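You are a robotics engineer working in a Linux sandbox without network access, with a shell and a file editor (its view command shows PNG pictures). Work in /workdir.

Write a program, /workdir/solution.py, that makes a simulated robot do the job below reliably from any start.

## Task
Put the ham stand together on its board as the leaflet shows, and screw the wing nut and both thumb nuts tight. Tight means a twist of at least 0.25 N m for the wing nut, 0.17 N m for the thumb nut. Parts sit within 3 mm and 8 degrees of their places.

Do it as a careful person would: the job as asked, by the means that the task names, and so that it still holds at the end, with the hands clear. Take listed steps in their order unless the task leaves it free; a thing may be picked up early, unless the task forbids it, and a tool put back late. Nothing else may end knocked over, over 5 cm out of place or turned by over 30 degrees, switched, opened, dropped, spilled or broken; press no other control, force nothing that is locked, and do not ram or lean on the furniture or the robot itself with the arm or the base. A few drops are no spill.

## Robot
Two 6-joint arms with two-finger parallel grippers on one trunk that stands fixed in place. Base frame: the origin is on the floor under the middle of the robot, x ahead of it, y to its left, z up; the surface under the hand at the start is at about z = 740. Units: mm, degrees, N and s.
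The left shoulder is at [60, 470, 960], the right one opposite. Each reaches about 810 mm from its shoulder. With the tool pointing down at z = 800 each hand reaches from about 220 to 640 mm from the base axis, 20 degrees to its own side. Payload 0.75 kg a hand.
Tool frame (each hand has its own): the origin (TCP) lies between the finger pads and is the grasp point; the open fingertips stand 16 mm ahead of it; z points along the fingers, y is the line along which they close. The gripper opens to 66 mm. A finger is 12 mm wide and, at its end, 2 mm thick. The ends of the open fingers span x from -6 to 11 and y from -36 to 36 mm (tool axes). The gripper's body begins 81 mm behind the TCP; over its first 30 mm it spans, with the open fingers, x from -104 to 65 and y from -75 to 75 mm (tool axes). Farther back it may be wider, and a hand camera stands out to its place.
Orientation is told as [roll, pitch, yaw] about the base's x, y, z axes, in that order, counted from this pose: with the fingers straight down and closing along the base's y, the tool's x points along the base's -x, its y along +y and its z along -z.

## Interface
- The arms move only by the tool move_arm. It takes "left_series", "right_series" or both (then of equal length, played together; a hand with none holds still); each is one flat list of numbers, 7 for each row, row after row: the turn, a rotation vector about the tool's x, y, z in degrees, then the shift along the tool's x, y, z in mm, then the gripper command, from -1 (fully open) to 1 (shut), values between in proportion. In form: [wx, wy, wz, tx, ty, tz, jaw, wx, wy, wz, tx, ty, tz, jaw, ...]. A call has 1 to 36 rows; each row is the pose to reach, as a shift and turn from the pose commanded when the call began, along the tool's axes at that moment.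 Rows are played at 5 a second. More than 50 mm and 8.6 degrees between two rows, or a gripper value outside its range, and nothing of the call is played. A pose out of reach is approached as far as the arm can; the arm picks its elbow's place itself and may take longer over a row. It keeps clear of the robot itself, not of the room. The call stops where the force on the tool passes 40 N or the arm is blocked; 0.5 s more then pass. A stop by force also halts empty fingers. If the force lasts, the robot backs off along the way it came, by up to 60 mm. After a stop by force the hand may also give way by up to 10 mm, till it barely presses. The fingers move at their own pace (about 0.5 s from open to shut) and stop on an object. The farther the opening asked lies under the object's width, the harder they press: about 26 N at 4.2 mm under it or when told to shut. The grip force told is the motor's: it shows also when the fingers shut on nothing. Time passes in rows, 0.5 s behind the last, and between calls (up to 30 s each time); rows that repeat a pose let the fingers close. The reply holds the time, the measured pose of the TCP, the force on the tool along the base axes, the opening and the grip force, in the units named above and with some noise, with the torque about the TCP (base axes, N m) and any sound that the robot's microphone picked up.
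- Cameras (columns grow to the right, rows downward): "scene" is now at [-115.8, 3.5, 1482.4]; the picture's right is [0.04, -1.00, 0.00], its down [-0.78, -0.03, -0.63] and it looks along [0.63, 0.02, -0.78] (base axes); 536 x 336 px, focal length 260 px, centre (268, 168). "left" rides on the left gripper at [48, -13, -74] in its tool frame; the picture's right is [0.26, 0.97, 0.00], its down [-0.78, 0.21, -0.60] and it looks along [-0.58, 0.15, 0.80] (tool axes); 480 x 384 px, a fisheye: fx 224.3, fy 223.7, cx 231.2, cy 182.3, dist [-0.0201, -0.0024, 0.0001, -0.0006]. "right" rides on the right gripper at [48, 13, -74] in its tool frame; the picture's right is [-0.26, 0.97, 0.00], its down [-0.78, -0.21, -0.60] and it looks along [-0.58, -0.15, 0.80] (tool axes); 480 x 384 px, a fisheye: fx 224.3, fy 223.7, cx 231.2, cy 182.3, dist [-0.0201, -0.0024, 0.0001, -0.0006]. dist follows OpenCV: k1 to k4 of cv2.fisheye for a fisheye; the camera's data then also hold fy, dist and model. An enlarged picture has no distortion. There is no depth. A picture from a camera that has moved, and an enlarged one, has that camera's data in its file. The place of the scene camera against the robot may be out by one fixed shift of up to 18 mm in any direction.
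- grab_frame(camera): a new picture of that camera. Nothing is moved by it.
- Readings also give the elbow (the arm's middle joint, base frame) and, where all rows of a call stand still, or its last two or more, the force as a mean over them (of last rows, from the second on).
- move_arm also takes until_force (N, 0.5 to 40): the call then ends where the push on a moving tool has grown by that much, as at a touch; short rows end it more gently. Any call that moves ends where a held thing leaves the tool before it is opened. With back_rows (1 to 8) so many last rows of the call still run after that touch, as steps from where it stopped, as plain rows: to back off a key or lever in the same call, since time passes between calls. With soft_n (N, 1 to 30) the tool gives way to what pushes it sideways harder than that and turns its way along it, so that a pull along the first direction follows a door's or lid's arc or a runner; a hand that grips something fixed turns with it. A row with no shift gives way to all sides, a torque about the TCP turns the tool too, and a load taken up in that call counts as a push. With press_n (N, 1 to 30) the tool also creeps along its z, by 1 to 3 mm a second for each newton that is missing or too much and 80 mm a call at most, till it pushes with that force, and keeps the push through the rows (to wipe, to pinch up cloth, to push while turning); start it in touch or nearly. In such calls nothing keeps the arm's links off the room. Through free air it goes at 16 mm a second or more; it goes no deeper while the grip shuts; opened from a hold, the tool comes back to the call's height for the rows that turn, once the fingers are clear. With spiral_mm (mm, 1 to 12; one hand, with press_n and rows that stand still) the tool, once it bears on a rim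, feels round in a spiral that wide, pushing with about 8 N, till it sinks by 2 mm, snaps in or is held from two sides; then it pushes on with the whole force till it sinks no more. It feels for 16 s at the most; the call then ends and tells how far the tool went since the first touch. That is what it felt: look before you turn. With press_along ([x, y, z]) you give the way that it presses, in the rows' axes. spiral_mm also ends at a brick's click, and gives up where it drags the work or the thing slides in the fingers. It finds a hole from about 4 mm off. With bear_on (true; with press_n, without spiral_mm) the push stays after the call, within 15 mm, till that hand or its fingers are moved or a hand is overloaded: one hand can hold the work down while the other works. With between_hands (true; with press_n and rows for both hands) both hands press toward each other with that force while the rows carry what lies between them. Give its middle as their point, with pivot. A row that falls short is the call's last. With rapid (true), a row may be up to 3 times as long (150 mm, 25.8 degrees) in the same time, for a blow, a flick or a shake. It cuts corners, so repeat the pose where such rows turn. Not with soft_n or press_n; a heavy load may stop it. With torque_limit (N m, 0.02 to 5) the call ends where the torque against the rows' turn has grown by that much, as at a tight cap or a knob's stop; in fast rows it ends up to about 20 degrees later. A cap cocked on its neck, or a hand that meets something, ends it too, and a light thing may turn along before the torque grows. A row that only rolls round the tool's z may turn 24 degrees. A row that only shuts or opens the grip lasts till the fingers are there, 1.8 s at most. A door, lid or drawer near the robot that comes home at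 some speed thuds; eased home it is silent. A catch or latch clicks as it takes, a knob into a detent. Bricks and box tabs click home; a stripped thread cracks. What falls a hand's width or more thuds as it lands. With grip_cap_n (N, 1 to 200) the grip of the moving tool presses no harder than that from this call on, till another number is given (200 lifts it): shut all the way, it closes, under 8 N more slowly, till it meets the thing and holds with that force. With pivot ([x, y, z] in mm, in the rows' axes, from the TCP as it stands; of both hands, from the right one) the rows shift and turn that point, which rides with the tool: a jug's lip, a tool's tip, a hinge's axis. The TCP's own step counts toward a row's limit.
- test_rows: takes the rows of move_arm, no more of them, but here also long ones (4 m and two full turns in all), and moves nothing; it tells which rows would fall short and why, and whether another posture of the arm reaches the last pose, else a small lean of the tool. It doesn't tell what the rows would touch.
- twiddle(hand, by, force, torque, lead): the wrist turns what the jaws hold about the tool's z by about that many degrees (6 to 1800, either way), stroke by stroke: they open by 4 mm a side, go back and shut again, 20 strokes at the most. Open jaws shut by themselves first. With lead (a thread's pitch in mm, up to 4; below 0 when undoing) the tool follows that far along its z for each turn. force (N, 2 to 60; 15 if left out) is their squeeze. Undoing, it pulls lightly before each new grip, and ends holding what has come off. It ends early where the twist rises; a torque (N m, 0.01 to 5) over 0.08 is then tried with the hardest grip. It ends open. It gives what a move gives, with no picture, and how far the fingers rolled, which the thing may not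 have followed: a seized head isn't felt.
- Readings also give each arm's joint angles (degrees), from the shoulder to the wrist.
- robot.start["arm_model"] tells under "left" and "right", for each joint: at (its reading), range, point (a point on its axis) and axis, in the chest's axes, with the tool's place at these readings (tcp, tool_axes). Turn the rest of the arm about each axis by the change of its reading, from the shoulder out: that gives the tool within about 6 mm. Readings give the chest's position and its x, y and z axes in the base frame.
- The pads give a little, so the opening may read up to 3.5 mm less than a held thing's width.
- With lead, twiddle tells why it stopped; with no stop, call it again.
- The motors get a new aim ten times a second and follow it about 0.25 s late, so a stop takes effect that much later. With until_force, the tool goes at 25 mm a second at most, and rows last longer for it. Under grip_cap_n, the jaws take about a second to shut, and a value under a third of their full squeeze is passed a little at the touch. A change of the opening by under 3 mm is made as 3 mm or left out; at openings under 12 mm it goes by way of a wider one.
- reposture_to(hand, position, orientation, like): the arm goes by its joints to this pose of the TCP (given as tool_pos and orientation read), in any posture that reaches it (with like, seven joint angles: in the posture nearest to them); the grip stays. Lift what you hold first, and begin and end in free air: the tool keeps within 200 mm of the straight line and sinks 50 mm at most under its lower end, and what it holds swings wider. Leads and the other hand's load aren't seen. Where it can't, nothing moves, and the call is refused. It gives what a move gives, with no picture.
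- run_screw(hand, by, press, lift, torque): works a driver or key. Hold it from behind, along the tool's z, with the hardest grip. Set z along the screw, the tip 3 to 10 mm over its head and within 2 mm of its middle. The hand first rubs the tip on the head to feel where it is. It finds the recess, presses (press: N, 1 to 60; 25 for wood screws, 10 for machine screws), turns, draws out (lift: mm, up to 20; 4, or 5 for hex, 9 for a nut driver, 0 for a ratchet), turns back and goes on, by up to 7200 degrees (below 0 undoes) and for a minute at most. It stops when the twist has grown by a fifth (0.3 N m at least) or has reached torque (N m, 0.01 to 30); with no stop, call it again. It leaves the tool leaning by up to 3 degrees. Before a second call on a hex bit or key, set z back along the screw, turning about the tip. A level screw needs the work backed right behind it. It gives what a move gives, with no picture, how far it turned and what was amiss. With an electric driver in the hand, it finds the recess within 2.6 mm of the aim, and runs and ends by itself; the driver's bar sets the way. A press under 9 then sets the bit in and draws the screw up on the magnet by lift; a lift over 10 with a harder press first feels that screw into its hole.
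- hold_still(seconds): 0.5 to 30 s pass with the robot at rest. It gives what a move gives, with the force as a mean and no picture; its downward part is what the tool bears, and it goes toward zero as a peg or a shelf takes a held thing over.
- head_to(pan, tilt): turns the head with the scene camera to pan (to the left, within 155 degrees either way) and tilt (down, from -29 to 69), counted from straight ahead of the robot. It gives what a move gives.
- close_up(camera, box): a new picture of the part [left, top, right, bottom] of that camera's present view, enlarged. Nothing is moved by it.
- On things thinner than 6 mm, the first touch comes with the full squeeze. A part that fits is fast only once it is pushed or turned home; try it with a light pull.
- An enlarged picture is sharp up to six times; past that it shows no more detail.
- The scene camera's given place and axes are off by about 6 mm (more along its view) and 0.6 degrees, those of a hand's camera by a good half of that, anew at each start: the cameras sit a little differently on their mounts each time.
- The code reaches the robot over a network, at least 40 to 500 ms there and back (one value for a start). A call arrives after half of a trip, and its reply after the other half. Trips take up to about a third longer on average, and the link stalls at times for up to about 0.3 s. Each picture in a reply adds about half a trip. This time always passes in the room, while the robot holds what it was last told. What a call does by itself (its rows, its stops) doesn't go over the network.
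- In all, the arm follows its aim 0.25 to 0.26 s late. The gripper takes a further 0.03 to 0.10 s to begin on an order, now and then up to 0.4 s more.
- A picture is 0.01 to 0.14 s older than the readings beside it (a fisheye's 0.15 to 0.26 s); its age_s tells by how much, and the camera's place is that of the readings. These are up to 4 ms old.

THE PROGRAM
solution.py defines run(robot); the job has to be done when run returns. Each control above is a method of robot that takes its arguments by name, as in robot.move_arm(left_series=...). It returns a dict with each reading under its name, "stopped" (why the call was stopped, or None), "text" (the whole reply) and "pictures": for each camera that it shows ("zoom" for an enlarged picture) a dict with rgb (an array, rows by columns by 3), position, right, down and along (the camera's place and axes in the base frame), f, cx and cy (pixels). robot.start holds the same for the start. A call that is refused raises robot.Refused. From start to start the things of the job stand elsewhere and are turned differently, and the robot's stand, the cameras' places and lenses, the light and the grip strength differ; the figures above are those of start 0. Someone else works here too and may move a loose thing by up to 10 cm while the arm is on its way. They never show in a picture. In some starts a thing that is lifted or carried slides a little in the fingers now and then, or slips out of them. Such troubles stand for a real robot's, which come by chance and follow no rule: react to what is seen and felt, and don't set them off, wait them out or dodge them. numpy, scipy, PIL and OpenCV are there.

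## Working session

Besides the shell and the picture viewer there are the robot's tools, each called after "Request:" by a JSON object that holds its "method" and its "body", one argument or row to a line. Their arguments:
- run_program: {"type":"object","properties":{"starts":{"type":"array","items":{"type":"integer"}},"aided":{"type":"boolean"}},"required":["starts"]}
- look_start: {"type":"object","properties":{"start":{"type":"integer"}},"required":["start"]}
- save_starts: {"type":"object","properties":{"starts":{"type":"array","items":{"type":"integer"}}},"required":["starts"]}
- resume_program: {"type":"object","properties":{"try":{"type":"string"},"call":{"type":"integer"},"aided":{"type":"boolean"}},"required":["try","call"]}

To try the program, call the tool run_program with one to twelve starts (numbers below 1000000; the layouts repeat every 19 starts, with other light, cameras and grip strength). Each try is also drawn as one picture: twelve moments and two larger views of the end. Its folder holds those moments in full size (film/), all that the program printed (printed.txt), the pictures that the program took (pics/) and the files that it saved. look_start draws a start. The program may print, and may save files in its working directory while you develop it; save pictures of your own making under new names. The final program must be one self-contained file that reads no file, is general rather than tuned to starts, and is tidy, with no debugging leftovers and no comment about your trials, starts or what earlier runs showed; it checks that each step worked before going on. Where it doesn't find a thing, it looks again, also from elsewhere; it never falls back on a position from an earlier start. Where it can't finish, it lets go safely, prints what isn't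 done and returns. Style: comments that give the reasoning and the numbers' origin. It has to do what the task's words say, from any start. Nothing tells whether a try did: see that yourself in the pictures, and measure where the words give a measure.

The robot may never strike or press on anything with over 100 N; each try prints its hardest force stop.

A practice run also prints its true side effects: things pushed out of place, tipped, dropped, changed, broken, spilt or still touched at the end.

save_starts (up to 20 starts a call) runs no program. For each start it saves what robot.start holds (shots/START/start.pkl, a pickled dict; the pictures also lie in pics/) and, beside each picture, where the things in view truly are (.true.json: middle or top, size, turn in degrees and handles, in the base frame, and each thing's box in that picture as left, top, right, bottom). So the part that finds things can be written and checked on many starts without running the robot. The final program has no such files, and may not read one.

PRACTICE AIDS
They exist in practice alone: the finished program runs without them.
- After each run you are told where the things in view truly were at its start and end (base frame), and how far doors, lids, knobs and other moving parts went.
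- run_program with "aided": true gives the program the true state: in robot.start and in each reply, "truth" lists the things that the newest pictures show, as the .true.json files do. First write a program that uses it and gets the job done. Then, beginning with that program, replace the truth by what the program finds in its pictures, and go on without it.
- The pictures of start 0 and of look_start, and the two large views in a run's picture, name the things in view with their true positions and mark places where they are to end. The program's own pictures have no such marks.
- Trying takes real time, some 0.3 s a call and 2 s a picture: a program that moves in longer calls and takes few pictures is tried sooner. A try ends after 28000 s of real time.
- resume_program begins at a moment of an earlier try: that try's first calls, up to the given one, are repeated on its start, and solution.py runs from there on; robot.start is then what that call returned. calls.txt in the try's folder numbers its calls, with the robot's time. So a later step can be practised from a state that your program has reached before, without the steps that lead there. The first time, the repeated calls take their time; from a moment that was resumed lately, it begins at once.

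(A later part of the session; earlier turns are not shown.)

```bash
cd /workdir/dev; cat i_job.py
```

```text
# ---------------------------------------------------------------------------
# The job
# ---------------------------------------------------------------------------
WRIST_SWING = 120   # degrees either way; beyond, the gripper's bracket comes under the forearm


class Job:
    def __init__(self, robot):
        self.robot, self.belief = robot, Belief()
        self.hands = [Hand(robot, self.belief, side) for side in ("left", "right")]
        self.table = Table(self.belief)
        self.layout = Layout(self.table, self.hands)
        self.eyes = Eyes(robot, self.table, self.hands)
        self.oriented = False
        self.stand = [self.table.board]     # the board and what is on it so far
        self.slack = None                   # the newest of those parts, until it is down or tight
        self.turns = collections.Counter()  # how far each nut has been screwed on
        self.hops = collections.Counter()   # how often each part has been moved about
        self.refits = collections.Counter() # how often each was taken again to get it down
        self.misses = collections.Counter() # how often a hand didn't see a part where it was expected
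        self.sought = set()                 # parts that the hands have looked for
        self.ready = set()                  # parts that can go to their seats from where they lie

    # --- Getting about ---
    def other(self, hand):
        return self.hands[hand is self.hands[0]]

    def room(self, hand):
        load = carry(hand.held.value, points_on_shape(hand.held.shape, 12)) if hand.held else None
        bodies = self.layout.bodies(hand.held) + self.other(hand).bodies()
        return Room(hand, bodies, max(hand.width, 0 if hand.shut else hand.opening), load)

    def travel(self, hand, goal):
        target = joint_angles(hand.shoulder, goal)
        for lift in (0, 45):    # out of a tight place the way may lead straight up
            if lift:
                hand.lift(lift)
            room = self.room(hand)
            for margin, scatter in ((18, 0), (15, 60), (6, 0), (6, 100)) if room.gaps(target).min() > 0 else ():
                way = room.route(hand.true_q, target, margin, scatter)
                if way:
                    note("travel", hand.side, goal[:3, 3].round(), "via", len(way) - 2, margin, level=2)  # DEV
                    return hand.follow(way)
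        raise Trouble(f"the {hand.side} hand finds no free way")

    def park(self, hand):
        """Out of the other hand's way and of the scene camera's view."""
        goal = pose((250, 560 * hand.sign, 1100), DOWN)
        if gap(hand.T, goal)[0] > 50:
            self.travel(hand, goal)

    # --- Finding ---
    def get_bearings(self):
        table = self.table
        unknown = Shape()
        unknown.box((150, 900), (-700, 700), (TABLE_Z, TABLE_Z + ROD_TOP + 10))     # all that the table may hold
        table.clutter = [Body(np.eye(4), unknown)]
        view, tints = self.take_stock()
        if not table.board.found:
            self.search(table.board)
        for hand in self.hands:
            self.introduce(hand)
        table.map_ground(view, tints)
        note("ground", table.edge, "board", table.board.T[:3, 3].round(1), yaw_of(table.board.T) / DEG)  # DEV
        self.layout.plan_board()
        self.oriented = True

    def take_stock(self):
        """With the hands out of the way, check every thing and find those that have moved."""
        table = self.table
        for hand in self.hands:
            self.park(hand)
        view = self.eyes.survey()
        tints = table.tints(view)
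        loose = [t for t in table.things if t.parent is None]
        for thing in loose:
            if thing.found and not self.eyes.look_at(self.eyes, thing):
                thing.found = False
        lost = [t for t in loose if not t.found]
        for thing in lost:
            if thing.kind.is_small:             # the leaflet's print could pass for it
                table.map_ground(view, tints)
            if self.misses[thing] % 3 < 2:      # if the hand keeps missing what the head finds, let it search
                self.eyes.find(self.eyes, view, thing, tints)
            note("found", thing.name, thing.found, thing.T[:3, 3].round(), level=2)  # DEV
        table.map_ground(view, tints)
        if lost:
            self.ready.clear()
        if table.board in lost and self.oriented and len(self.stand) == 1:
            self.layout.plan_board()
        return view, tints

    def search(self, thing):
        """Go over the table with the hands' cameras, beginning where the thing was last seen."""
        points = [np.array([x, y, TABLE_Z]) for x in (290, 500) for y in range(-500, 501, 200)]
        for point in sorted(points, key=lambda p: norm(p - thing.T[:3, 3])):
            hand = self.layout.nearest_hand(pose(point))
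            self.park(self.other(hand))
            goal = vantage(self.room(hand), point, 260)
            if goal is not None:
                self.travel(hand, goal)
                for view in self.eyes.zoom(hand, point, max(150, thing.kind.radius)):
                    if self.eyes.find(hand, view, thing, self.table.tints(view)):
                        note("searched", thing.name, thing.T[:3, 3].round())  # DEV
                        return
        raise Trouble(f"the {thing.name} is nowhere to be seen")

    def introduce(self, hand):
        """Let a hand learn its camera's mount and, from the board, its joints' errors.
        The first looks are from the board's side, where its edges stand well apart."""
        board = self.table.board
        end = min((-110, 90), key=lambda x: norm(carry(board.T, (x, 0, 0)) - hand.shoulder))
        for x, distance, bearing in ((RING_X, 280, 0), (end, 240, 35), (end, 240, -35)):
            point = carry(board.T, (x, 0, BOARD_TOP))
            goal = vantage(self.room(hand), point, distance, bearing * hand.sign)
            if goal is not None:
                self.travel(hand, goal)
                self.eyes.learn_mount(hand)
                self.eyes.insist(self.eyes.zoom(hand, point, 170), self.stand, hand.mistrust, (0, 0.4), good=0.8)
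        hand.trusted = True
        self.park(hand)

    def draw_near(self, thing):
        """Bring the nearest hand's camera over a thing. Returns that hand."""
        hand = self.layout.nearest_hand(thing.T)
        goal = vantage(self.room(hand), thing.middle, 150)
        if goal is not None:
            self.travel(hand, goal)
        return hand

    # --- Taking and setting down ---
    def close_in(self, hand, thing, grip, look):
        """Bring the open fingers about a thing, guided by look(), and shut them."""
        def behold():
            if not look():
                self.misses[thing] += 1
                thing.found = thing in self.stand
                raise Trouble(f"the {thing.name} is out of sight")

        hand.shunned.append(grip.onto(thing.T))     # until the grip has worked
        hand.opening = grip.opening
        self.travel(hand, shifted(grip.onto(thing.T), UP * (grip.rise + LOOK_HEIGHT)))
        behold()
        hand.arrive(shifted(grip.onto(thing.T), UP * grip.rise), 10, tolerance=2.5, tries=2)
        for tolerance in (1.4, 1.7, 2.0, 2.5, 3.5):
            behold()
            if hand.miss(grip.onto(thing.T)) < tolerance:
                break
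            hand.arrive(grip.onto(thing.T), grip.rise, tolerance=1.2, tries=3)
        else:
            raise Trouble(f"the hand doesn't get to the {thing.name}")
        note("grasp", thing.name, "miss", carry(inv(hand.T) @ grip.onto(thing.T), grip.contact) - grip.contact, gap(hand.T, grip.onto(thing.T))[1], level=2)  # DEV
        hand.grip()
        note("width", hand.width, "of", grip.width, STATE.reply[hand.side + "_finger_force"], level=2)  # DEV
        if not -5 < hand.width - grip.width < 2.5:
            raise Trouble(f"the grip on the {thing.name} failed")
        hand.shunned.pop()

    def take(self, thing, transfer):
        """Get hold of a thing with the hand and the grip of this Transfer."""
        hand, grip = transfer.hand, transfer.grip
        self.close_in(hand, thing, grip, lambda: self.eyes.look_at(hand, thing))
        # The jaws centre the thing and square it up; along the pads it stays where it was.
        contact = pose(grip.contact)
        off = inv(hand.T @ contact) @ thing.T @ grip.pose @ contact
        off = pose(off[:3, 3] * (1, 0, 1), rot(rotvec(off) * (0, 1, 0)))
        thing.put(contact @ off @ inv(grip.pose @ contact), np.zeros(6), hand)
        thing.loosen(np.r_[1.0, 0.4, 1.0, np.radians([1.2, 1.5, 1.2])], contact)
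        hand.held, hand.transfer = thing, transfer

    def aim_at_seat(self, thing, transfer):
        """Of the ways that a part can lie on its seat, the planned one now counts as unturned."""
        turn = -yaw_of(inv(self.layout.seat_pose(thing, planned=True)) @ transfer.target)
        thing.turn(turn)
        transfer.turn(turn)

    def fetch(self, thing, transfer):
        hand = transfer.hand
        note("fetch", thing.name, hand.side, "lean", transfer.grip.lean, "w", transfer.grip.width, "cost", round(transfer.cost, 1), thing.T[:3, 3].round(), "to", transfer.target[:3, 3].round())  # DEV
        self.park(self.other(hand))
        self.take(thing, transfer)
        self.ready.discard(thing)
        if transfer.to_seat:
            self.aim_at_seat(thing, transfer)
        thing.origin = thing.T
        hand.lift(35)
        self.check_load(hand)

    def check_load(self, hand, views=None):
        """See how the held thing lies; it can slide along the pads and turn between them."""
        thing, contact = hand.held, pose(hand.transfer.grip.contact)
        still, loose = np.array([(0.5, 0.03, 0.5, 0.1, 0.8, 0.2), (4, 0.3, 4, 3, 7, 3)]) * np.repeat((1, DEG), 3)

        def allow(guess):
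            sigma, slide, turn = guess
            thing.value = contact @ pose(R=rot((0, turn * DEG, 0))) @ inv(contact) @ thing.value @ flat(z=slide)
            thing.loosen(sigma, contact)

        slides = [s for s in (0, -12, 12, -24, 24, -36, 36) if abs(s) < thing.kind.height / 2]
        guesses = [(still, 0, 0)] + [(loose, slide, turn) for turn in (0, -18, 18) for slide in slides]
        if not self.eyes.insist(views or self.eyes.zoom(hand, self.eyes.outline(thing), 18), [thing], allow, guesses):
            raise Trouble(f"the {thing.name} isn't in the hand as it should be")
        note("in hand", carry(hand.held.value, (0, 0, 0)).round(1), round(hand.width, 1), level=3)  # DEV

    def let_go(self, hand, parent=None):
        hand.relax()    # or the push would drive the fingertips into the ground
        thing, hand.held = hand.held, None
        thing.ride(parent)
        thing.loosen(spread(1.0, 1.0, 1.0, 1.5 * bool(thing.kind.period)))
        hand.release()
        hand.lift(max(hand.transfer.grip.rise, self.eyes.outline(thing)[:, 2].max() - hand.T[2, 3] + FINGERTIP) + 15)

    def set_down(self, hand):
        thing, target = hand.held, hand.transfer.target

        def tool_at(height):
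            return shifted(target, UP * height) @ inv(thing.value)

        self.travel(hand, tool_at(35))
        with contextlib.suppress(Trouble):      # unseen, it can still be set down by feel
            self.check_load(hand)
        hand.arrive(tool_at(10), 12, tolerance=3, tries=2)
        hand.touch_down(thing.T[2, 3] - target[2, 3])
        self.let_go(hand)
        rest = thing.T
        thing.put(flat(*rest[:2, 3], target[2, 3], yaw_of(rest)), np.zeros(6))
        thing.loosen(spread(6, 0.4, 0.2, 4 * bool(thing.kind.period)))
        if not self.eyes.look_at(hand, thing):
            raise Trouble(f"the {thing.name} isn't where it was put")

    def drag_board(self):
        board, layout = self.table.board, self.layout
        pair = layout.plan_drag()
        if pair is None:
            raise Trouble("the board can't be taken")
        note("drag", [(t.grip.lean, round(float(t.cost), 1)) for t in pair], layout.way[0][:3, 3].round(), yaw_of(layout.way[0]) / DEG)  # DEV
        for transfer in pair:
            hand, grip = transfer.hand, transfer.grip
            self.close_in(hand, board, grip, lambda: self.look_at_stand(hand, carry(board.T @ grip.pose, grip.contact), 80))
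        holds = {hand: inv(board.T) @ hand.T for hand in self.hands}
        poses = [between(board.T, layout.way[0], share) for share in np.linspace(0, 1, 17)[1:]]
        try:
            play_together({hand: hand.aims_along([hand.joints_for(T @ hold) for T in poses])
                           for hand, hold in holds.items()}, 16.0)
            layout.way.pop(0)
        except Stopped:
            pass    # a pin got away: what is left of this leg is done with a new grip
        # The board now lies where the two grips have got to.
        was, now = (np.array([T[:3, 3] for T in ends]) for ends in (holds.values(), [h.T for h in self.hands]))
        turn = flat(yaw=np.arctan2(*(now[1] - now[0])[1::-1]) - np.arctan2(*(was[1] - was[0])[1::-1]))
        board.value = shifted(turn, np.r_[(now - carry(turn, was)).mean(0)[:2], TABLE_Z])
        board.loosen(spread(7, 0.2, 0.05, 2))
        for transfer in pair:
            hand = transfer.hand
            hand.glide(hand.T)      # ease the pull off before letting go
            hand.release()
        for transfer in pair:
            transfer.hand.lift(35)
            self.look_at_stand(transfer.hand, carry(board.T @ transfer.grip.pose, transfer.grip.contact), 120)
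        self.look_at_stand(self.eyes, board.T[:3, 3], 230)
        if not layout.way:      # the board has left room behind it
            self.take_stock()
        note("dragged", board.T[:3, 3], yaw_of(board.T) / DEG)  # DEV

    # --- Putting parts on the stand ---
    def look_at_stand(self, source, point, radius):
        return self.see_stand(self.eyes.zoom(source, point, radius))

    def see_stand(self, views):
        """The board slides under a light touch, with all that is on it, and the parts shift in their play."""
        def allow(share):
            self.table.board.loosen(spread(5, 0.2, 0.05, 2) * share ** 2)
            for thing in self.stand[1:]:
                thing.loosen(self.layout.seats[thing].play * share)

        return self.eyes.insist(views, self.stand, allow, (0.2, 1.0))

    def watch(self, hand):
        """See the held part against its seat, from the hand and from the head."""
        thing = hand.held
        entry = self.layout.seats[thing].entry
        points = np.vstack([self.eyes.outline(thing), carry(self.layout.seat_pose(thing), np.outer([entry, min(0, entry - 50)], UP))])
        near, far = self.eyes.zoom(hand, points, 35), self.eyes.zoom(self.eyes, points, 20)
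        stand_shows = any([self.see_stand(near), self.see_stand(far)])
        self.check_load(hand, near + far)
        if not stand_shows:
            raise Trouble("the stand is out of sight")

    def tool_for(self, thing, height):
        return self.layout.seat_pose(thing) @ pose(UP * height) @ inv(thing.value)
< truncated lines 293-353 >
...t.height(thing) - rest, 0, 12))
            self.watch(hand)
            note("down", thing.name, layout.offset(thing)[:3, 3], rotvec(layout.offset(thing)) / DEG, hand.upthrust, level=2)  # DEV
            if layout.height(thing) < rest + LEEWAY:    # a last bit it slides by itself, once the hand is off
                return

    def fit(self, hand):
        """Put the held part on its seat and let go of it."""
        thing, layout = hand.held, self.layout
        if not layout.is_on_pins(thing):
            self.bring(hand)
            self.enter(hand)
        try:
            self.lower(hand)
            if thing.kind in THREADS:       # half a turn under the push takes the thread
                hand.roll(180, 8.0, pivot=thing.value[0, 3], torque_limit=0.15)
        except Trouble:     # on its pins a part must not be carried off: it is let go and looked at
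            if layout.height(thing) > layout.seats[thing].entry - 2:
                raise
        self.stand.append(thing)
        self.slack = thing
        self.let_go(hand, layout.seats[thing].base)
        if not any([self.inspect(source, thing) for source in (hand, self.eyes)]):
            raise Trouble(f"the {thing.name} doesn't show on its seat")
        note("fitted", thing.name, layout.offset(thing)[:3, 3], rotvec(layout.offset(thing)) / DEG)  # DEV

    def finish(self, thing):
        """The newest part on the stand is down, or is a nut to be screwed on, or has to be taken again.
        One that is on its pins and has been pushed down more than once may look a little higher."""
        layout = self.layout
        on_pins = layout.is_on_pins(thing)
        if on_pins and thing.kind in THREADS:
            self.shake()
            return self.tighten(thing)
        if on_pins and layout.standoff(thing) < LEEWAY + 1.5 * self.refits[thing]:
            self.slack = None
            return self.shake()
        transfer = layout.plan_step(thing, thing.T, turning=not thing.kind.period)
        if transfer is None or self.refits[thing] > 3:
            raise Trouble(f"the {thing.name} doesn't go down")
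        note("refit", thing.name, on_pins, layout.standoff(thing), transfer.hand.side, transfer.grip.lean)  # DEV
        self.park(self.other(transfer.hand))
        self.take(thing, transfer)
        self.refits[thing] += 1
        self.stand.remove(thing)
        self.slack = None
        self.aim_at_seat(thing, transfer)
        if not layout.is_on_pins(thing):
            transfer.hand.lift(max(5.0, layout.seats[thing].entry + HOVER - layout.height(thing)))

    def inspect(self, source, thing):
        """Whether a part shows on the stand: where it is believed to be, on its seat, or askew on that."""
        def allow(sigma):
            if sigma:
                self.layout.settle(thing)
                thing.loosen(spread(*sigma))

        views = self.eyes.zoom(source, self.eyes.outline(thing), 35)
        self.see_stand(views)
        return self.eyes.insist(views, [thing], allow, (None, (0.5, 2, 1, 0), (0.5, 10, 1, 0), (5, 6, 6, 0)), good=0.76)

    def shake(self):
        """After a push on the stand, all its parts lie somewhere in their play."""
        height = self.slack and np.clip(self.layout.height(self.slack), 0, self.layout.seats[self.slack].entry)
        for thing in self.stand[1:]:
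            self.layout.settle(thing, height if thing is self.slack else 0.0)
        if self.slack:
            self.slack.loosen(spread(0, 1.0, 0, 10 * bool(self.slack.kind.period)))
        self.table.board.loosen(spread(1.0, 0, 0, 0.3))

    # --- Screwing the nuts down ---
    def turning_pose(self, hand, nut):
        """The tool about the nut and wound back, the fingertips 6 mm over the nut's seat: they clear
        that, and reach the nut all the way down. The wings lie between the fingers."""
        T = self.layout.seat_pose(nut) @ flat(z=6 + FINGERTIP, yaw=yaw_of(self.layout.offset(nut))) @ pose(R=DOWN)
        wound = joint_angles(hand.shoulder, T)[5] + WRIST_SWING * DEG
        return T @ flat(yaw=-wound + (wound % nut.kind.period if nut.kind.period else 0)) @ flat(-THREADS[nut.kind].pad_x)

    def wind_back(self, hand, nut):
        """Open the jaws, turn them back, and bring them true to the nut as it is seen."""
        hand.relax()
        hand.release()
        for attempt in range(4):
            goal = self.turning_pose(hand, nut)
            off, turn = goal[:3, 3] - hand.T[:3, 3], (hand.joints_for(goal)[5] - hand.q[5]) / DEG
            note("wound", self.layout.offset(nut)[:3, 3], "yoke", yaw_of(self.layout.offset(self.table.yoke)) / DEG, "hand", -off @ goal[:3, :3], round(turn), level=2)  # DEV
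            if attempt and norm(off) < 2.0 and abs(turn) < 6:
                return
            if abs(turn) > 6:   # the rolling shakes the joints loose, so they follow even a small shift
                hand.roll(turn, shift=off)
            else:
                hand.arrive(goal, 6, tolerance=1.2)
                hand.relax()
            if not self.look_at_stand(hand, nut.middle, 55):
                raise Trouble(f"the {nut.name} is out of sight")

    def stroke(self, hand, nut, slow):
        """Turn the nut until the wrist is at its end or the twist rises; True on the latter.
        A quick stroke overshoots its limit, so that is set low."""
        thread, start = THREADS[nut.kind], hand.q[5]
        pace = 3.0 if slow else 8.0 if thread.pad_x else 23.0
        hand.grip()
        if self.layout.height(nut) > thread.length - 0.5:   # the thread may not have taken yet
            hand.sink(3, 3.0)
        met = hand.roll(min(WRIST_SWING - start / DEG, 30 * pace), pace, pivot=thread.pad_x,
                        torque_limit=thread.torque if slow else 0.12)
        turned = hand.q[5] - start
        self.turns[nut] += turned / (2 * np.pi)
        nut.value = nut.value @ flat(z=-thread.pitch * turned / (2 * np.pi), yaw=-turned)
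        self.shake()
        return met

    def tighten(self, nut):
        hand, thread, rise = self.layout.nearest_hand(nut.T), THREADS[nut.kind], nut.kind.height + 15
        hand.opening = thread.opening
        self.travel(hand, shifted(self.turning_pose(hand, nut), UP * rise))
        self.look_at_stand(hand, nut.middle, 55)
        hand.arrive(self.turning_pose(hand, nut), rise, tolerance=1.2)
        slow, due = False, thread.length / thread.pitch
        for _ in range(22):     # twice what the thread's length takes
            self.wind_back(hand, nut)
            met = self.stroke(hand, nut, slow)
            # A weak grip may slip on the seated nut just short of the limit, still well over the task's torque.
            if slow and (met or self.turns[nut] > due + 2 and self.layout.height(nut) < 2.5):
                break
            slow = met
        else:
            raise Trouble(f"the {nut.name} doesn't get tight")
        hand.relax()
        hand.release()
        hand.lift(rise)
        self.inspect(hand, nut)
        note("tight", nut.name, met, self.turns[nut], self.layout.offset(nut)[:3, 3], "yoke", yaw_of(self.layout.offset(self.table.yoke)) / DEG)  # DEV
        if self.layout.height(nut) > 2.5 and self.turns[nut] < 0.6 * due:
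            raise Trouble(f"the {nut.name} binds above its seat")
        self.slack = None
        self.shake()

    def square_up(self):
        """Tightening twists the yoke to the end of its play, which carries the nuts some 3 mm
        aside. A pinch on the bar, with the jaws square to the board, turns it back."""
        yoke, bar = self.table.yoke, self.table.bar
        for _ in range(2):
            twist = yaw_of(inv(self.layout.seat_pose(yoke, planned=True)) @ yoke.T)
            note("twist", twist / DEG)  # DEV
            choices = grips([(0, 0, 7)], np.subtract(ACROSS, twist / DEG), 20, SLIGHT, 4.5, 24)
            transfer = plan_transfer(self.hands, bar.shape, choices, bar.T, [bar.T], 0, self.layout.bodies(bar))
            if abs(twist) < 2 * DEG or transfer is None:
                return
            hand = transfer.hand
            self.close_in(hand, bar, transfer.grip, lambda: self.look_at_stand(hand, bar.middle, 70))
            hand.relax()
            hand.release()
            hand.lift(transfer.grip.rise + 20)
            yoke.value = yoke.value @ flat(yaw=-twist)
            self.shake()
            self.look_at_stand(hand, bar.middle, 70)

    # --- The order of work ---
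    @property
    def waiting(self):
        return [t for t in self.layout.seats if t not in self.stand]

    def advance(self):
        """Do the next thing that is to be done."""
        if not self.oriented:
            return self.get_bearings()
        for hand in self.hands:
            if hand.held:
                return self.fit(hand) if hand.transfer.to_seat else self.set_down(hand)
            if not hand.trusted:
                return self.introduce(hand)
        if self.slack:
            return self.finish(self.slack)
        for thing in self.waiting:      # what isn't found could be in the way
            if not thing.found and (thing is self.waiting[0] or thing not in self.sought):
                self.sought.add(thing)
                return self.search(thing)
        if self.layout.way:
            return self.move_board()
        # Once the yoke is up, an arm can hardly reach across the stand: the last parts are passed over before.
        for thing in self.waiting if self.waiting[0] is self.table.yoke else self.waiting[:1]:
            transfer = thing.found and thing not in self.ready and self.plan_detour(thing)
            if transfer:
                self.hops[thing] += 1
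                return self.fetch(thing, transfer)
        thing = self.waiting[0]
        transfer = self.layout.plan_step(thing, thing.T)
        if transfer is None and thing in self.ready:    # things have shifted since it was judged
            return self.ready.clear()
        if transfer is None:
            self.eyes.look_at(self.draw_near(thing), thing)     # from close by it may prove to lie otherwise
            raise Trouble(f"no hand can take the {thing.name} to its place")
        self.fetch(thing, transfer)

    def move_board(self):
        layout = self.layout
        for thing in self.waiting:
            if thing.found and layout.is_swept(thing, thing.T):
                transfer = layout.plan_move(thing, layout.spots(thing, [layout.nearest_hand(thing.T)]))
                return self.fetch(thing, transfer) if transfer else layout.plan_board(fixed=thing)
        self.drag_board()

    def plan_detour(self, thing):
        """A Transfer to a handier place, if the part can't well go to its seat from where it lies."""
        layout = self.layout
        step = None if layout.is_on_board(thing) else layout.plan_step(thing, thing.T)
        if (step is None or step.cost > AWKWARD + 3) and self.hops[thing] < 6:
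            hop = layout.plan_hop(thing)
            if hop and (step is None or hop.cost < step.cost - 2):
                return hop
        if step:
            self.ready.add(thing)
        return None

    def get_clear(self):
        """Ease off, let go of all but a carried part, and rise a little."""
        for hand in self.hands:
            hand.relax()
            if hand.held and hand.width < hand.transfer.grip.width - 6:     # it has slipped out
                self.lose(hand.held)
                hand.held = None
            if hand.shut and not hand.held:
                hand.release()
            if hand.T[2, 3] < 1060:
                hand.lift(30)

    def recover(self):
        """After a trouble: get clear, and see how things stand."""
        self.get_clear()
        for hand in self.hands:
            if hand.held:
                transfer = hand.transfer
                transfer.troubles += 1
                if transfer.troubles == 2 and hand.held.kind is not YOKE:   # begin anew, with another grip
                    transfer.send_back(hand.held)
                    hand.shunned.append(transfer.grip.onto(transfer.target))
                    hand.trusted = False
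        if self.oriented:
            self.take_stock()
            last = self.stand[-1]
            if len(self.stand) > 1 and not (self.inspect(self.eyes, last) or self.inspect(self.draw_near(last), last)):
                self.lose(self.stand.pop())
                self.slack = None

    def lose(self, thing):
        thing.put(thing.T, np.zeros(6))
        thing.found = False
        self.turns[thing] = 0

    def withdraw(self):
        """Put back what a hand still holds, and take both hands away."""
        for hand in self.hands:
            for attempt in range(3):
                with contextlib.suppress(Trouble, self.robot.Refused):
                    if attempt or hand.shut:
                        self.get_clear()
                    if hand.held:
                        hand.transfer.send_back(hand.held)
                        self.set_down(hand)
                    self.park(hand)
                    break

    def report(self):
        """Hold each part against the task's measures, as far as the head's camera can tell."""
        faults = [f"the {thing.name} isn't on the stand" for thing in self.waiting]
        for thing in self.stand[1:]:
            if thing is self.slack:
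                faults.append(f"the {thing.name} isn't {'tight' if thing.kind in THREADS else 'down'}")
            elif thing.kind not in THREADS:     # the other nuts were felt to be tight
                seen = self.inspect(self.eyes, thing)
                mm, degrees = gap(self.layout.offset(thing), np.eye(4))
                note("report", thing.name, seen, self.layout.offset(thing)[:3, 3], degrees)  # DEV
                if not seen or mm > 3 or degrees > 8:
                    faults.append(f"the {thing.name} doesn't show in its place")
        print("Not done: " + "; ".join(faults) if faults else "The ham stand is put together and its nuts are tight.")


def run(robot):
    job = Job(robot)
    troubles, troubled = collections.Counter(), False     # counted by how far the job had got
    while (job.waiting or job.slack) and max(troubles.values(), default=0) < 6:
        try:
            if troubled:
                job.recover()
            troubled = False
            job.advance()
            progress(job)  # DEV
        except (Trouble, robot.Refused) as trouble:
            print("Trouble:", trouble)
            note("TROUBLE", trouble, [f.name for f in traceback.extract_tb(trouble.__traceback__)[2:6]])  # DEV
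            troubles[len(job.stand), job.slack] += 1
            troubled = True
            checkpoint(f"t{STATE.calls}", job)  # DEV
            if troubles[len(job.stand), job.slack] >= 3: break  # DEV
    if not (job.waiting or job.slack):
        with contextlib.suppress(Trouble, robot.Refused):
            job.square_up()
    truth(job)  # DEV
    job.withdraw()
    job.report()
```

```bash
cd /workdir/dev; sed -n 288,358p i_job.py
```

```text
        if not stand_shows:
            raise Trouble("the stand is out of sight")

    def tool_for(self, thing, height):
        return self.layout.seat_pose(thing) @ pose(UP * height) @ inv(thing.value)

    def line_up(self, hand, aside):
        """Bring the held part to rest 3 mm over its pins, true to about half of what their taper catches."""
        thing = hand.held
        entry, tolerance = self.layout.seats[thing].entry, 0.7 if thing.kind in THREADS else 1.0
        for attempt in range(7):
            self.watch(hand)
            goal = shifted(self.tool_for(thing, entry + 3), aside)
            note("line up", thing.name, self.layout.offset(thing)[:3, 3] - UP * entry, "miss", round(hand.miss(goal), 2), "doubt", thing.doubt(self.layout.seats[thing].base, thing.T[:3, 3]), level=2)  # DEV
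            if hand.miss(goal) < tolerance + 0.1 * attempt:
                return
            hand.arrive(goal, HOVER - 3, tolerance=0.8 * tolerance)

    def bring(self, hand):
        """Carry the held part over its seat."""
        thing = hand.held
        seat = self.layout.seats[thing]
        if thing.kind in THREADS:       # wound back, for a whole first stroke
            seat.T = seat.T @ flat(yaw=joint_angles(hand.shoulder, self.tool_for(thing, seat.entry))[5] + WRIST_SWING * DEG)
        if thing.kind in (ARM, BAR):    # these hide their seats from the hand's camera: look from beside first
            self.travel(hand, self.tool_for(thing, seat.entry + HOVER + 10) @ pose((0, -60 * hand.sign, 0)))
            self.watch(hand)
        self.travel(hand, self.tool_for(thing, seat.entry + HOVER))

    def enter(self, hand):
        """Get the held part onto its pins. If it lands on their tips, try a little to each side."""
        thing, layout = hand.held, self.layout
        entry = layout.seats[thing].entry
        for aside in [(0, 0, 0)] * 2 + ring_of(1.4, 0)[::2]:
            self.line_up(hand, aside)
            hand.sink(layout.height(thing) - entry + 8, 3.0)
            note("entered", thing.name, layout.offset(thing)[:3, 3], "of", entry, hand.upthrust, level=2)  # DEV
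            self.watch(hand)
            if layout.height(thing) < entry - 2.5:
                return
            hand.lift(HOVER)
        raise Trouble(f"the {thing.name} doesn't go on")

    def lower(self, hand):
        """Slide the held part down to its seat, or a nut to its thread. A pin's tip catches in the
        hole when the part is pushed aside; it comes free when the hand eases off."""
        thing, layout = hand.held, self.layout
        rest = THREADS[thing.kind].length if thing.kind in THREADS else 0.0
        for _ in range(8):
            if layout.height(thing) < rest + 12:
                break
            try:
                hand.glide(self.tool_for(thing, max(rest + 7, layout.height(thing) - 60)), 5.0, until_force=8)
            except Stopped:
                hand.relax()
                hand.lift(4)
            self.watch(hand)
            note("lowered", thing.name, layout.offset(thing)[:3, 3], rotvec(layout.offset(thing)) / DEG, hand.upthrust, level=2)  # DEV
        for attempt in range(3):
            if attempt:
                hand.relax()
                hand.lift(4)
                if not layout.is_on_pins(thing):
                    hand.lift(HOVER)
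                    self.enter(hand)
            hand.touch_down(np.clip(layout.height(thing) - rest, 0, 12))
            self.watch(hand)
            note("down", thing.name, layout.offset(thing)[:3, 3], rotvec(layout.offset(thing)) / DEG, hand.upthrust, level=2)  # DEV
            if layout.height(thing) < rest + LEEWAY:    # a last bit it slides by itself, once the hand is off
                return
```

```bash
cd /workdir/dev; cat g_layout.py; cat h_eyes.py
```

```text
# ---------------------------------------------------------------------------
# Who takes what where. The thumb nuts are turned with an upright tool 260 mm over
# the table, which a hand can do only within about 510 mm of its shoulder. So the
# board is first drawn near one hand, and parts that it couldn't reach later are
# passed over to its side.
# ---------------------------------------------------------------------------
AWKWARD = 7.0       # a Transfer that costs more has little room or reach to spare
LEEWAY = 4.0        # a part that is down can look so many mm too high
# M8 and M6: the pitch; how high over its seat a nut stands when the thread takes; the task's
# torque and half as much again; an opening that passes the nut; and where on the pads the nut
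# is held: a round one rolls off their edge unless it is near their middle.
Thread = collections.namedtuple("Thread", "pitch length torque opening pad_x")
THREADS = {WING_NUT: Thread(1.25, 7.5, 0.38, 52, 0.0), THUMB_NUT: Thread(1.0, 5.2, 0.26, 44, 3.0)}


class Seat:
    """A part's place on the finished stand, in the board's axes. It goes onto base, whose pins or
    rim it meets entry mm above that place. There it has some play, in mm and in degrees of turn."""

    def __init__(self, base, x, y, z, yaw, entry, play):
        self.base, self.T, self.entry = base, flat(x, y, BOARD_TOP + z, yaw * DEG), entry
        self.play = spread(play[0], 0.15, 0.2, play[1])


class Layout:
    def __init__(self, table, hands):
        self.table, self.hands = table, hands
        t = table
        self.seats = {      # in the leaflet's order
            t.cradle: Seat(t.board, PINS_X, 0, 0, 0, 15.7, (0.6, 1.0)),
            t.dish: Seat(t.board, RING_X, 0, 0, 0, 6.5, (1.0, 0.0)),
            t.upright: Seat(t.board, ROD_X, 0, 0, 0, 178, (0.7, 1.5)),
            t.arm: Seat(t.board, ROD_X + 15, 0, 140, 0, 38, (0.7, 1.5)),
            t.wing_nut: Seat(t.board, ROD_X, 0, 160, 0, 18, (0.15, 3.0)),
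            t.yoke: Seat(t.arm, SOCKET_X, 0, 142, 0, 18, (0.5, 2.5)),
            t.bar: Seat(t.yoke, SOCKET_X, 0, 222, 90, 24, (0.6, 1.0)),
            t.nuts[0]: Seat(t.yoke, SOCKET_X, 36, 234, 0, 12, (0.15, 0.0)),
            t.nuts[1]: Seat(t.yoke, SOCKET_X, -36, 234, 0, 12, (0.15, 0.0)),
        }
        self.movable = [t.bar, t.wing_nut, *t.nuts]
        self.way = []       # the poses that the board is still to go through

    def seat_pose(self, thing, planned=False):
        """The place of a part: by the plan, or taken from what it goes onto as that really stands."""
        base = self.table.board if planned else self.seats[thing].base
        on_base = inv(self.seats[base].T) if base in self.seats else np.eye(4)
        return base.T @ on_base @ self.seats[thing].T

    def offset(self, thing):
        return inv(self.seat_pose(thing)) @ thing.T

    def height(self, thing):
        """How far a part is over its place."""
        return self.offset(thing)[2, 3]

    def standoff(self, thing):
        """The same for the highest corner of its underside; infinite if it is beside its pins."""
        offset = self.offset(thing)
        return offset[2, 3] + thing.kind.radius * np.sin(tilt_of(offset)) if norm(offset[:2, 3]) < 8 else np.inf

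    def is_on_pins(self, thing):
        return self.standoff(thing) < self.seats[thing].entry - 2

    def settle(self, thing, height=0.0):
        """Take a part to be on its seat, turned as it was last seen, give or take its play."""
        seat, turn = self.seats[thing], yaw_of(self.offset(thing))
        thing.put(inv(seat.base.T) @ self.seat_pose(thing) @ flat(z=height, yaw=turn), seat.play, seat.base)

    def bodies(self, *without):
        return [t for t in self.table.known if t not in without] + self.table.clutter

    def nearest_hand(self, T):
        return min(self.hands, key=lambda h: norm(h.shoulder - T[:3, 3]))

    def plan_step(self, thing, source, turning=True):
        """The Transfer of a part to its seat, in the room as it will be at its turn."""
        order = list(self.seats)
        earlier = order[:order.index(thing)]
        bodies = self.bodies(thing, *earlier) + [Body(self.seat_pose(t, planned=True), t.shape) for t in earlier]
        # A nut is started on its thread by the wrist, so it is held by its hub, straight from above.
        choices = [g for g in GRIPS[thing.kind] if thing.kind not in THREADS or (g.lean == 0 and 10 < g.width < 30)]
        targets = turned_variants(thing.kind, self.seat_pose(thing, planned=True))[:None if turning else 1]
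        transfer = plan_transfer(self.hands, thing.shape, choices, source, targets, self.seats[thing].entry + HOVER, bodies)
        if transfer:
            transfer.to_seat = True
        return transfer

    def is_swept(self, thing, T):
        """Whether the board, on its way, would come too close to a thing at T."""
        points = carry(T, points_on_shape(thing.shape, 15))
        poses = self.board_sweep(self.way)
        gaps = [self.table.board.shape.distance(carry(inv(B), points)).min() for B in poses]
        return min(gaps) < min(gaps[0] - 2, 20)

    def is_free(self, thing, T):
        """Whether a thing at T leaves room for the fingers and for the board's way."""
        points = carry(T, points_on_shape(thing.shape, 15))
        return not self.is_swept(thing, T) and all(
            b.shape.distance(carry(inv(b.T), points)).min() > 25 for b in self.bodies(thing, *self.table.trays))

    def is_on_board(self, thing):
        return self.table.ground(thing.T[None, :3, 3])[0] == TABLE_Z + BOARD_TOP

    def spots(self, thing, hands):
        """Free poses for a thing that these hands reach, the handiest first, no two close together."""
        places = self.table.free_places(min(thing.kind.radius, 40) + 8)
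        reach = np.array([norm((places - hand.shoulder)[:, :2]) for hand in hands])
        cost = (np.maximum(0, abs(reach - 390) - 70) ** 2).sum(0) / 100 + 0.03 * norm(places - thing.T[:3, 3])
        tried, ahead = [], yaw_of(self.table.board.T)
        for k in np.argsort(cost):
            if len(tried) < 10 and reach[:, k].max() < 680 and all(norm(places[k] - other) > 35 for other in tried):
                for yaw in (ahead + np.pi / 2, ahead) if thing.kind.period else (0,):
                    T = flat(*places[k], yaw)
                    if self.table.is_level(carry(T, np.vstack(thing.shape.corners))) and self.is_free(thing, T):
                        tried.append(places[k])
                        yield T

    def plan_to(self, thing, target):
        return plan_transfer(self.hands, thing.shape, GRIPS[thing.kind], thing.T, turned_variants(thing.kind, target),
                             HOVER, self.bodies(thing))

    def plan_grip(self, hand, thing, T):
        """How a hand would take a thing that lay at T."""
        return plan_transfer([hand], thing.shape, GRIPS[thing.kind], T, [T], HOVER, self.bodies(thing))

    def plan_move(self, thing, spots):
        """A cheap Transfer of a thing to one of the first spots that a hand can take it to."""
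        plans = (self.plan_to(thing, T) for T in spots)
        return min(itertools.islice(filter(None, plans), 3), key=lambda p: p.cost, default=None)

    def plan_hop(self, thing):
        """The next Transfer on a part's way to a place from which it can go to its seat."""
        def is_handy(T):
            step = self.plan_step(thing, T)
            return step is not None and step.cost < AWKWARD

        taker = self.nearest_hand(self.seat_pose(thing, planned=True))
        if self.plan_grip(taker, thing, thing.T):
            return self.plan_move(thing, filter(is_handy, self.spots(thing, [taker])))
        # The other hand has to pass it over, mostly by the gap between the dish and the cradle.
        gap_spots = [self.table.board.T @ flat(GAP_X, y, BOARD_TOP, 90 * DEG)
                     for y in (-48, -22, 0, 22, 48) if abs(y) + thing.kind.radius < 72]
        pairs = [(self.plan_to(thing, T), self.plan_grip(taker, thing, T))
                 for T in gap_spots + list(self.spots(thing, self.hands))]
        return min(filter(all, pairs), key=lambda p: p[0].cost + p[1].cost, default=[None])[0]

    def board_sweep(self, way):
        poses = [self.table.board.T]
        for goal in way:
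            poses += [between(poses[-1], goal, share) for share in (0.2, 0.4, 0.6, 0.8, 1.0)]
        return poses

    def board_cost(self, x, y, yaw):
        """How awkward the rest of the job is with the board at these poses (arrays)."""
        def at(bx, by):
            return np.stack([x + bx * np.cos(yaw) - by * np.sin(yaw), y + bx * np.sin(yaw) + by * np.cos(yaw)], -1)

        def beyond(value, limit, scale):
            return (np.maximum(0, value - limit) / scale) ** 2

        t = self.table
        studs = np.min([np.maximum(*(norm(at(SOCKET_X, k) - h.shoulder[:2]) for k in (-36, 36))) for h in self.hands], 0)
        yoke = norm(at(SOCKET_X, 0) - self.nearest_hand(t.yoke.T).shoulder[:2])
        rod = norm(at(ROD_X, 0) - self.nearest_hand(t.upright.T).shoulder[:2])
        front = np.min([at(a, b)[..., 0] for a in (-220, 220) for b in (-75, 75)], 0)
        return (beyond(studs, 480, 12) + beyond(yoke, 640, 35) + beyond(rod, 680, 35)
                + beyond(-front, -t.edge - 8, 12) + beyond(-front, -205, 12))

    def plan_board(self, fixed=None):
        """Choose where the board goes, and a way there past all but the small parts that can be moved."""
        board = self.table.board
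        self.movable = [t for t in self.movable if t is not fixed]
        now = np.array([*board.T[:2, 3], yaw_of(board.T)])
        steps = np.mgrid[-300:41:8, -160:161:8, -40:41:4].reshape(3, -1).T * (1, 1, DEG)
        cost = self.board_cost(*(now + steps).T) + norm(steps * (1, 1, 300)) / 150
        self.way = []
        if self.board_cost(*now) < 2:
            return
        points = np.vstack([carry(b.T, points_on_shape(b.shape, 12)) for b in self.bodies(board, *self.movable)])
        points = points[points[:, 2] < TABLE_Z + 30]

        def room(T):
            return (abs(carry(inv(T), points)[:, :2]) - (220, 75)).max(1).min()

        needed = min(8.0, room(board.T) - 1)
        for step in steps[np.argsort(cost)]:
            goal = flat(*now[:2] + step[:2], TABLE_Z, now[2] + step[2])
            if room(goal) > 10:
                for turned in (None, 1, 0):     # straight there, or first toward the robot
                    way = [goal] if turned is None else [flat(goal[0, 3], now[1], TABLE_Z, now[2] + turned * step[2]), goal]
                    if all(room(T) > needed for T in self.board_sweep(way)):
                        self.way = way
                        return

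    def plan_drag(self):
        """The two hands' Transfers for the next leg of the board's way, or None.
        A pin creeps along the pads under a steady pull, so the jaws close along its way."""
        board, goal = self.table.board, self.way[0]
        rod_hand, pair = self.nearest_hand(board.T @ flat(ROD_X)), []
        for hand in self.hands:
            x, choices = (ROD_X, ROD_GRIPS) if hand is rod_hand else (PINS_X, PIN_GRIPS)
            way = carry(inv(board.T) @ goal, (x, 0, 0)) - (x, 0, 0)
            choices = [g.dearer(12 * (1 - abs(g.pose[:3, 1] @ way) / norm(way))) for g in choices]
            pair.append(plan_transfer([hand], board.shape, choices, board.T, [goal], 0, self.bodies(board)))
        return pair if all(pair) else None


# ---------------------------------------------------------------------------
# Looking: enlarged pictures of just what matters, fitted into the belief
# ---------------------------------------------------------------------------
class Eyes:
    """Takes the pictures. Like a Hand it has a side, a camera and a lens: the scene camera's."""
    side = "scene"

    def __init__(self, robot, table, hands):
        self.robot, self.table, self.hands, self.belief = robot, table, hands, table.belief
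        robot.head_to(pan=0, tilt=52)
        picture = robot.grab_frame(camera="scene")["pictures"]["scene"]
        self.camera = Frame(self.belief, camera_pose(picture), spread(12, 12, 0.6, 0.6))
        self.lens = View(picture, self.camera)

    def enlarge(self, source, low, high):
        box = np.r_[np.maximum(np.floor(low), 0), np.minimum(np.ceil(high), source.lens.size)]
        picture = self.robot.close_up(camera=source.side, box=[int(x) for x in box])["pictures"]["zoom"]
        if source is not self:      # the picture tells the newest reading of the arm
            source.take_reading(camera_pose(picture) @ inv(source.mount))
        return picture

    def survey(self):
        """The whole table, stitched from six enlarged pictures."""
        whole = self.robot.grab_frame(camera="scene")["pictures"]["scene"]
        grid = table_grid(20).reshape(-1, 3)
        uv = np.clip(self.lens.project(np.vstack([grid, grid[grid[:, 0] < 580] + 170 * UP])), 0, self.lens.size)
        us, vs = (np.linspace(uv[:, k].min(), uv[:, k].max(), n + 1) for k, n in ((0, 3), (1, 2)))
        tiles = [self.enlarge(self, (us[i] - 2, vs[j] - 2), (us[i + 1] + 2, vs[j + 1] + 2))
                 for i in range(3) for j in range(2)]
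        return View(stitch(whole, tiles), self.camera)

    def zoom(self, source, points, margin):
        """A list with one view of these points and so many mm about them; empty if they are out of sight."""
        lens = source.lens
        uv = lens.project(np.reshape(points, (-1, 1, 3)) + margin * np.vstack([np.eye(3), -np.eye(3)])).reshape(-1, 2)
        if lens.contains(uv).mean() < 0.2:
            return []
        uv = np.clip(uv, 0, lens.size)
        shape = lens.size if source is self else np.full(2, lens.size.min())
        size = shape * np.clip((np.ptp(uv, axis=0) / shape).max(), 1 / 6, 1)    # sharp up to six times
        low = np.clip((uv.min(0) + uv.max(0) - size) / 2, 0, lens.size - size)
        return [View(self.enlarge(source, low, low + size), source.camera)]

    def blockers(self):
        return self.table.known + [body for hand in self.hands for body in hand.bodies()]

    def see(self, views, things, least=0.55, blockers=None):
        """Learn from views if they show the things where the belief allows them to be.
        Returns the support, or 0 if they don't show."""
        before = self.belief.save()
        was = [t.T for t in things]  # DEV
        sightings = fit_edges(self.belief, views, things, blockers or self.blockers())
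        support = support_of(sightings)
        record(self, views, things, sightings, support, was, before)  # DEV
        if support < least:
            self.belief.restore(before)
            return 0.0
        return support

    def insist(self, views, things, allow, guesses, good=0.72):
        """See the things after allow(guess) has let them move, with ever bolder guesses until one
        fits well. A bolder one has to do clearly better to be kept. Returns the best support."""
        before = self.belief.save()
        best, kept = 0.0, before
        for guess in guesses:
            allow(guess)
            support = self.see(views, things)
            if support > best + 0.06:
                best, kept = support, self.belief.save()
            self.belief.restore(before)
            if support > good:
                break
        self.belief.restore(kept)
        return best

    def outline(self, thing):
        return carry(thing.T, np.vstack(thing.shape.corners))

    def look_at(self, source, thing):
        """Whether a loose thing is still about where it was; if so, its pose is sharpened."""
        margin = 8 + 3 * thing.doubt(source.camera, thing.middle)
        turn = bool(thing.kind.period)
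        moves = spread(0.3, 0.05, 0.05, 0.5 * turn), spread(4, 1, 2, 10 * turn)
        return self.insist(self.zoom(source, self.outline(thing), margin), [thing], thing.loosen, moves)

    def find(self, source, view, thing, tints):
        """Search a wide view for a thing. What looks like it there has to bear a closer look."""
        thing.found, before = False, self.belief.save()
        arm = [] if source is self else source.bodies()
        for _ in itertools.islice(self.table.matches(view, thing, tints, arm), 5):
            thing.found = True
            thing.loosen(spread(0.7, 0.2, 0.3, 0))
            if self.see(self.zoom(source, self.outline(thing), 12), [thing]):
                return True
            thing.found = False
        self.belief.restore(before)
        return False

    def learn_mount(self, hand):
        """Find where the hand's camera sits against the fingers, from a narrow and a wide opening."""
        if hand.fingers.doubt(hand.camera, hand.T[:3, 3]) < 0.7:
            return
        for opening in (60, 20, 60):
            hand.opening = opening
            hand.release()
            hand.fingers.shape, hand.fingers.name = fingertips_shape(hand.width), "fingers"
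            points = carry(hand.T, np.vstack(hand.fingers.shape.corners))
            views = self.zoom(hand, points, 2 + 3 * hand.fingers.doubt(hand.camera, hand.T[:3, 3]))
            self.see(views, [hand.fingers], 0.7, [hand.fingers])
```

```bash
cd /workdir/dev; cat z_dev.py script.py build.py; cat t31.py
```

```text
# ======================= development harness (not in the final program) =======================
import pickle, time, traceback, glob, os, types
np.set_printoptions(precision=2, suppress=True, linewidth=200)
STATE = types.SimpleNamespace(calls=0, time=0.0, n=0, t0=time.time(), robot=None, reply=None, base=0, tape=None)


def note(*args, level=1):
    text = " ".join(f"{a:.2f}" if isinstance(a, (float, np.floating)) else str(a) for a in args)
    with open("log.txt", "a") as f:
        f.write(f"{STATE.calls:4d} {STATE.time:6.1f} {time.time() - STATE.t0:5.0f} {'  ' * level}{text}\n")
    if level == 0:
        print(text)


def record(eyes, views, things, sightings, support, was, before):
    if not views:
        return
    STATE.n += 1
    ims, sources = [], []
    for view in views:
        source = next((h.side for h in eyes.hands if h.camera is view.camera), "scene")
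        im = np.clip(view.rgb, 0, 255).astype(np.uint8)[..., ::-1].copy()
        im = cv2.resize(im, None, fx=1.5, fy=1.5, interpolation=cv2.INTER_CUBIC)
        for s in sightings:
            if s.view is view:
                s.linearise()
                for (u, v), k in zip(s.uv, s.matched):
                    cv2.circle(im, (int(((u + .5) * 1.5 - .5) * 16), int(((v + .5) * 1.5 - .5) * 16)), 16, (255, 255, 0) if k > .5 else (255, 0, 255), -1, cv2.LINE_AA, 4)
        cv2.putText(im, f"{STATE.n} {source} {things[0].name} {support:.2f}", (5, 20), 0, .7, (255, 255, 255), 2)
        ims.append(im); sources.append(source)
    h = max(i.shape[0] for i in ims)
    cv2.imwrite(f"v{STATE.n:03d}.jpg", np.hstack([np.pad(i, ((0, h - i.shape[0]), (0, 0), (0, 0))) for i in ims]), [cv2.IMWRITE_JPEG_QUALITY, 85])
    after = eyes.belief.save()
    rel = lambda: [inv(views[0].camera.T) @ t.T for t in things]
    b = rel(); eyes.belief.restore(before); a = rel(); eyes.belief.restore(after)
    note(f"v{STATE.n}", "+".join(sources), f"{support:.2f}", " ".join(f"{s.thing.name}:{len(s.points)}:{s.matched.mean():.2f}" for s in sightings),
         "moved", np.array(gap(a[0], b[0])), level=3)


class Logged:
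    def __init__(self, robot):
        self._robot, self.start, self.Refused = robot, robot.start, robot.Refused

    def __getattr__(self, name):
        def call(**kw):
            r = getattr(self._robot, name)(**kw)
            STATE.calls += 1
            if STATE.tape is not None:
                keep = dict(r)
                keep["pictures"] = {k: dict(p, rgb=cv2.imencode(".png", p["rgb"])[1]) for k, p in (r.get("pictures") or {}).items()} if name in ("close_up", "grab_frame") else {}
                pickle.dump((name, kw, keep), STATE.tape); STATE.tape.flush()
            if "time" in r:
                STATE.time, STATE.reply = r["time"], r
            if r.get("truth"):
                STATE.truth = r["truth"]
            if r.get("stopped"):
                note("STOPPED", name, r["stopped"])
            return r
        return call


def _globals():
    g = {}
    for k, v in globals().items():
        if isinstance(v, (type, Kind)) and (not k.startswith("_") or k == "_Job") and (isinstance(v, Kind) or v.__module__ == _Job.__module__):
            g[k.lstrip("_")] = v
            if isinstance(v, Kind):
                g[k + ".shape"] = v.shape
    return g


def checkpoint(name, obj):
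    ids = {id(v): k for k, v in _globals().items()}

    class P(pickle.Pickler):
        def persistent_id(self, o):
            return "robot" if isinstance(o, Logged) else ids.get(id(o))

        def reducer_override(self, o):
            if type(o).__name__ in ids.values() and not isinstance(o, type):
                d = dict(o.__dict__)
                if isinstance(o, View):
                    d["responses"], d["rgb"] = {}, None
                return object.__new__, (type(o),), d
            return NotImplemented
    with open(f"ck_{name}.pkl", "wb") as f:
        P(f).dump((STATE.calls, obj))
    note("checkpoint", name, STATE.calls)


def restore(path, robot):
    g = _globals()

    class U(pickle.Unpickler):
        def persistent_load(self, k):
            return robot if k == "robot" else g[k]
    STATE.calls, obj = U(open(path, "rb")).load()
    return obj


def truth(job):
    """True poses of the parts in the board's axes (aided runs)."""
    r = job.robot.grab_frame(camera="scene")
    ts = r.get("truth") or []
    b = next((t for t in ts if "board" in t["name"]), None)
    if b:
        B = flat(*b["centre"][:2], TABLE_Z, b["yaw"] * DEG)
        note("TRUTH board", b["centre"], b["yaw"])
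        for t in ts:
            p = carry(inv(B), t["centre"])
            if t is not b and abs(p[1]) < 75 and abs(p[0]) < 220:
                note("TRUTH", t["name"], p.round(1), round(wrap(t.get("yaw", 0) - b["yaw"], 180), 1), {k: v for k, v in t.items() if k not in ("name", "centre", "yaw", "box", "size", "top")})


_run, _Job = run, Job


def progress(job):
    n = len(job.stand), job.slack, job.oriented
    if n != getattr(STATE, "seen", None):
        STATE.seen = n
        truth(job); checkpoint(f"s{len(job.stand)}{'a' if job.slack else ''}", job)


def run(robot):
    robot = STATE.robot = Logged(robot)
    try:
        script(robot)
    except Exception:
        note(traceback.format_exc()); print(' | '.join(l.strip() for l in traceback.format_exc().splitlines() if 'File' in l or ':' in l)[-400:])
    note("end", STATE.calls, "calls", STATE.time, "s", round(time.time() - STATE.t0), "real", level=0)


def resumed(robot, name):
    """The checkpoint of that name whose readings match the robot's."""
    best = None
    for path in glob.glob(f"/workdir/runs/{name}"):
        job = restore(path, robot)
        d = sum(norm(h.reading[:3, 3] - robot.start[h.side + "_tool_pos"]) for h in job.hands)
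        if best is None or d < best[0]: best = d, path
    note("resumed", best)
    STATE.job = restore(best[1], robot)
    return STATE.job


def tape(robot):
    STATE.tape = open("tape.pkl", "wb")
    pickle.dump(dict(robot.start), STATE.tape)


def script(robot):
    _run(robot)
import sys,glob,re
mode=sys.argv[1] if len(sys.argv)>1 else 'dev'
s=''.join(open(f).read() for f in sorted(glob.glob('/workdir/dev/[a-k]_*.py')))
if mode=='final':
    s=''.join(l for l in s.splitlines(True) if not l.rstrip().endswith('# DEV'))
else:
    s+=open('/workdir/dev/z_dev.py').read()+open(sys.argv[2] if len(sys.argv)>2 else '/workdir/dev/script.py').read()
compile(s,'solution.py','exec')
open('/workdir/solution.py','w').write(s);print(mode,len(s.splitlines()),'lines')
import symtable,builtins
def walk(t):
    yield t
    for c in t.get_children(): yield from walk(c)
top=symtable.symtable(s,'s','exec'); have={x.get_name() for x in top.get_symbols() if x.is_assigned() or x.is_imported() or x.is_namespace()}|set(dir(builtins))
used={x.get_name() for t in walk(top) for x in t.get_symbols() if x.is_referenced() and x.is_global()}
print('UNDEFINED',used-have) if used-have else 0
if mode=='final': print('unused',{n for n in have-used-set(dir(builtins))})
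import re
attrs=set(re.findall(r'(?:self|job|hand|layout|eyes|table|belief)\.([a-z_]+)\(',s)); defs=set(re.findall(r'def ([a-z_]+)',s))
print('no def for',attrs-defs) if attrs-defs else 0
from off import *
import json
from PIL import Image
def pic(f):
    d=json.load(open(f)); d['rgb']=np.array(Image.open(f[:-4]+'png').convert('RGB')); return d
def survey(run):
    fs=sorted(glob.glob(f'/workdir/runs/{run}/pics/0*.json'))
    z=[f for f in fs if 'zoom' in f][:6]; w=[f for f in fs if 'scene' in f and f<z[0]][-1]
    return stitch(pic(w),[pic(f) for f in z])
if __name__=='__main__':
  np.set_printoptions(precision=2,suppress=True,linewidth=200)
  for d in sorted(glob.glob('/workdir/runs/03[23]_start*')):
    run=d.split('/')[-1]; job=restore(d+'/ck_s1.pkl',None); tb=job.table
    v=View(survey(run),job.eyes.camera); tints=tb.tints(v); out=[]
    for t in (tb.dish,):
        c=sample(tints,v.project(carry(t.T,t.kind.probes)))
        like=np.exp(-0.5*(((c-t.kind.tint)/t.kind.tint_spread)**2).sum(1))
        out+=[t.name,np.median(c,0),like]
    print(run,*out)
```

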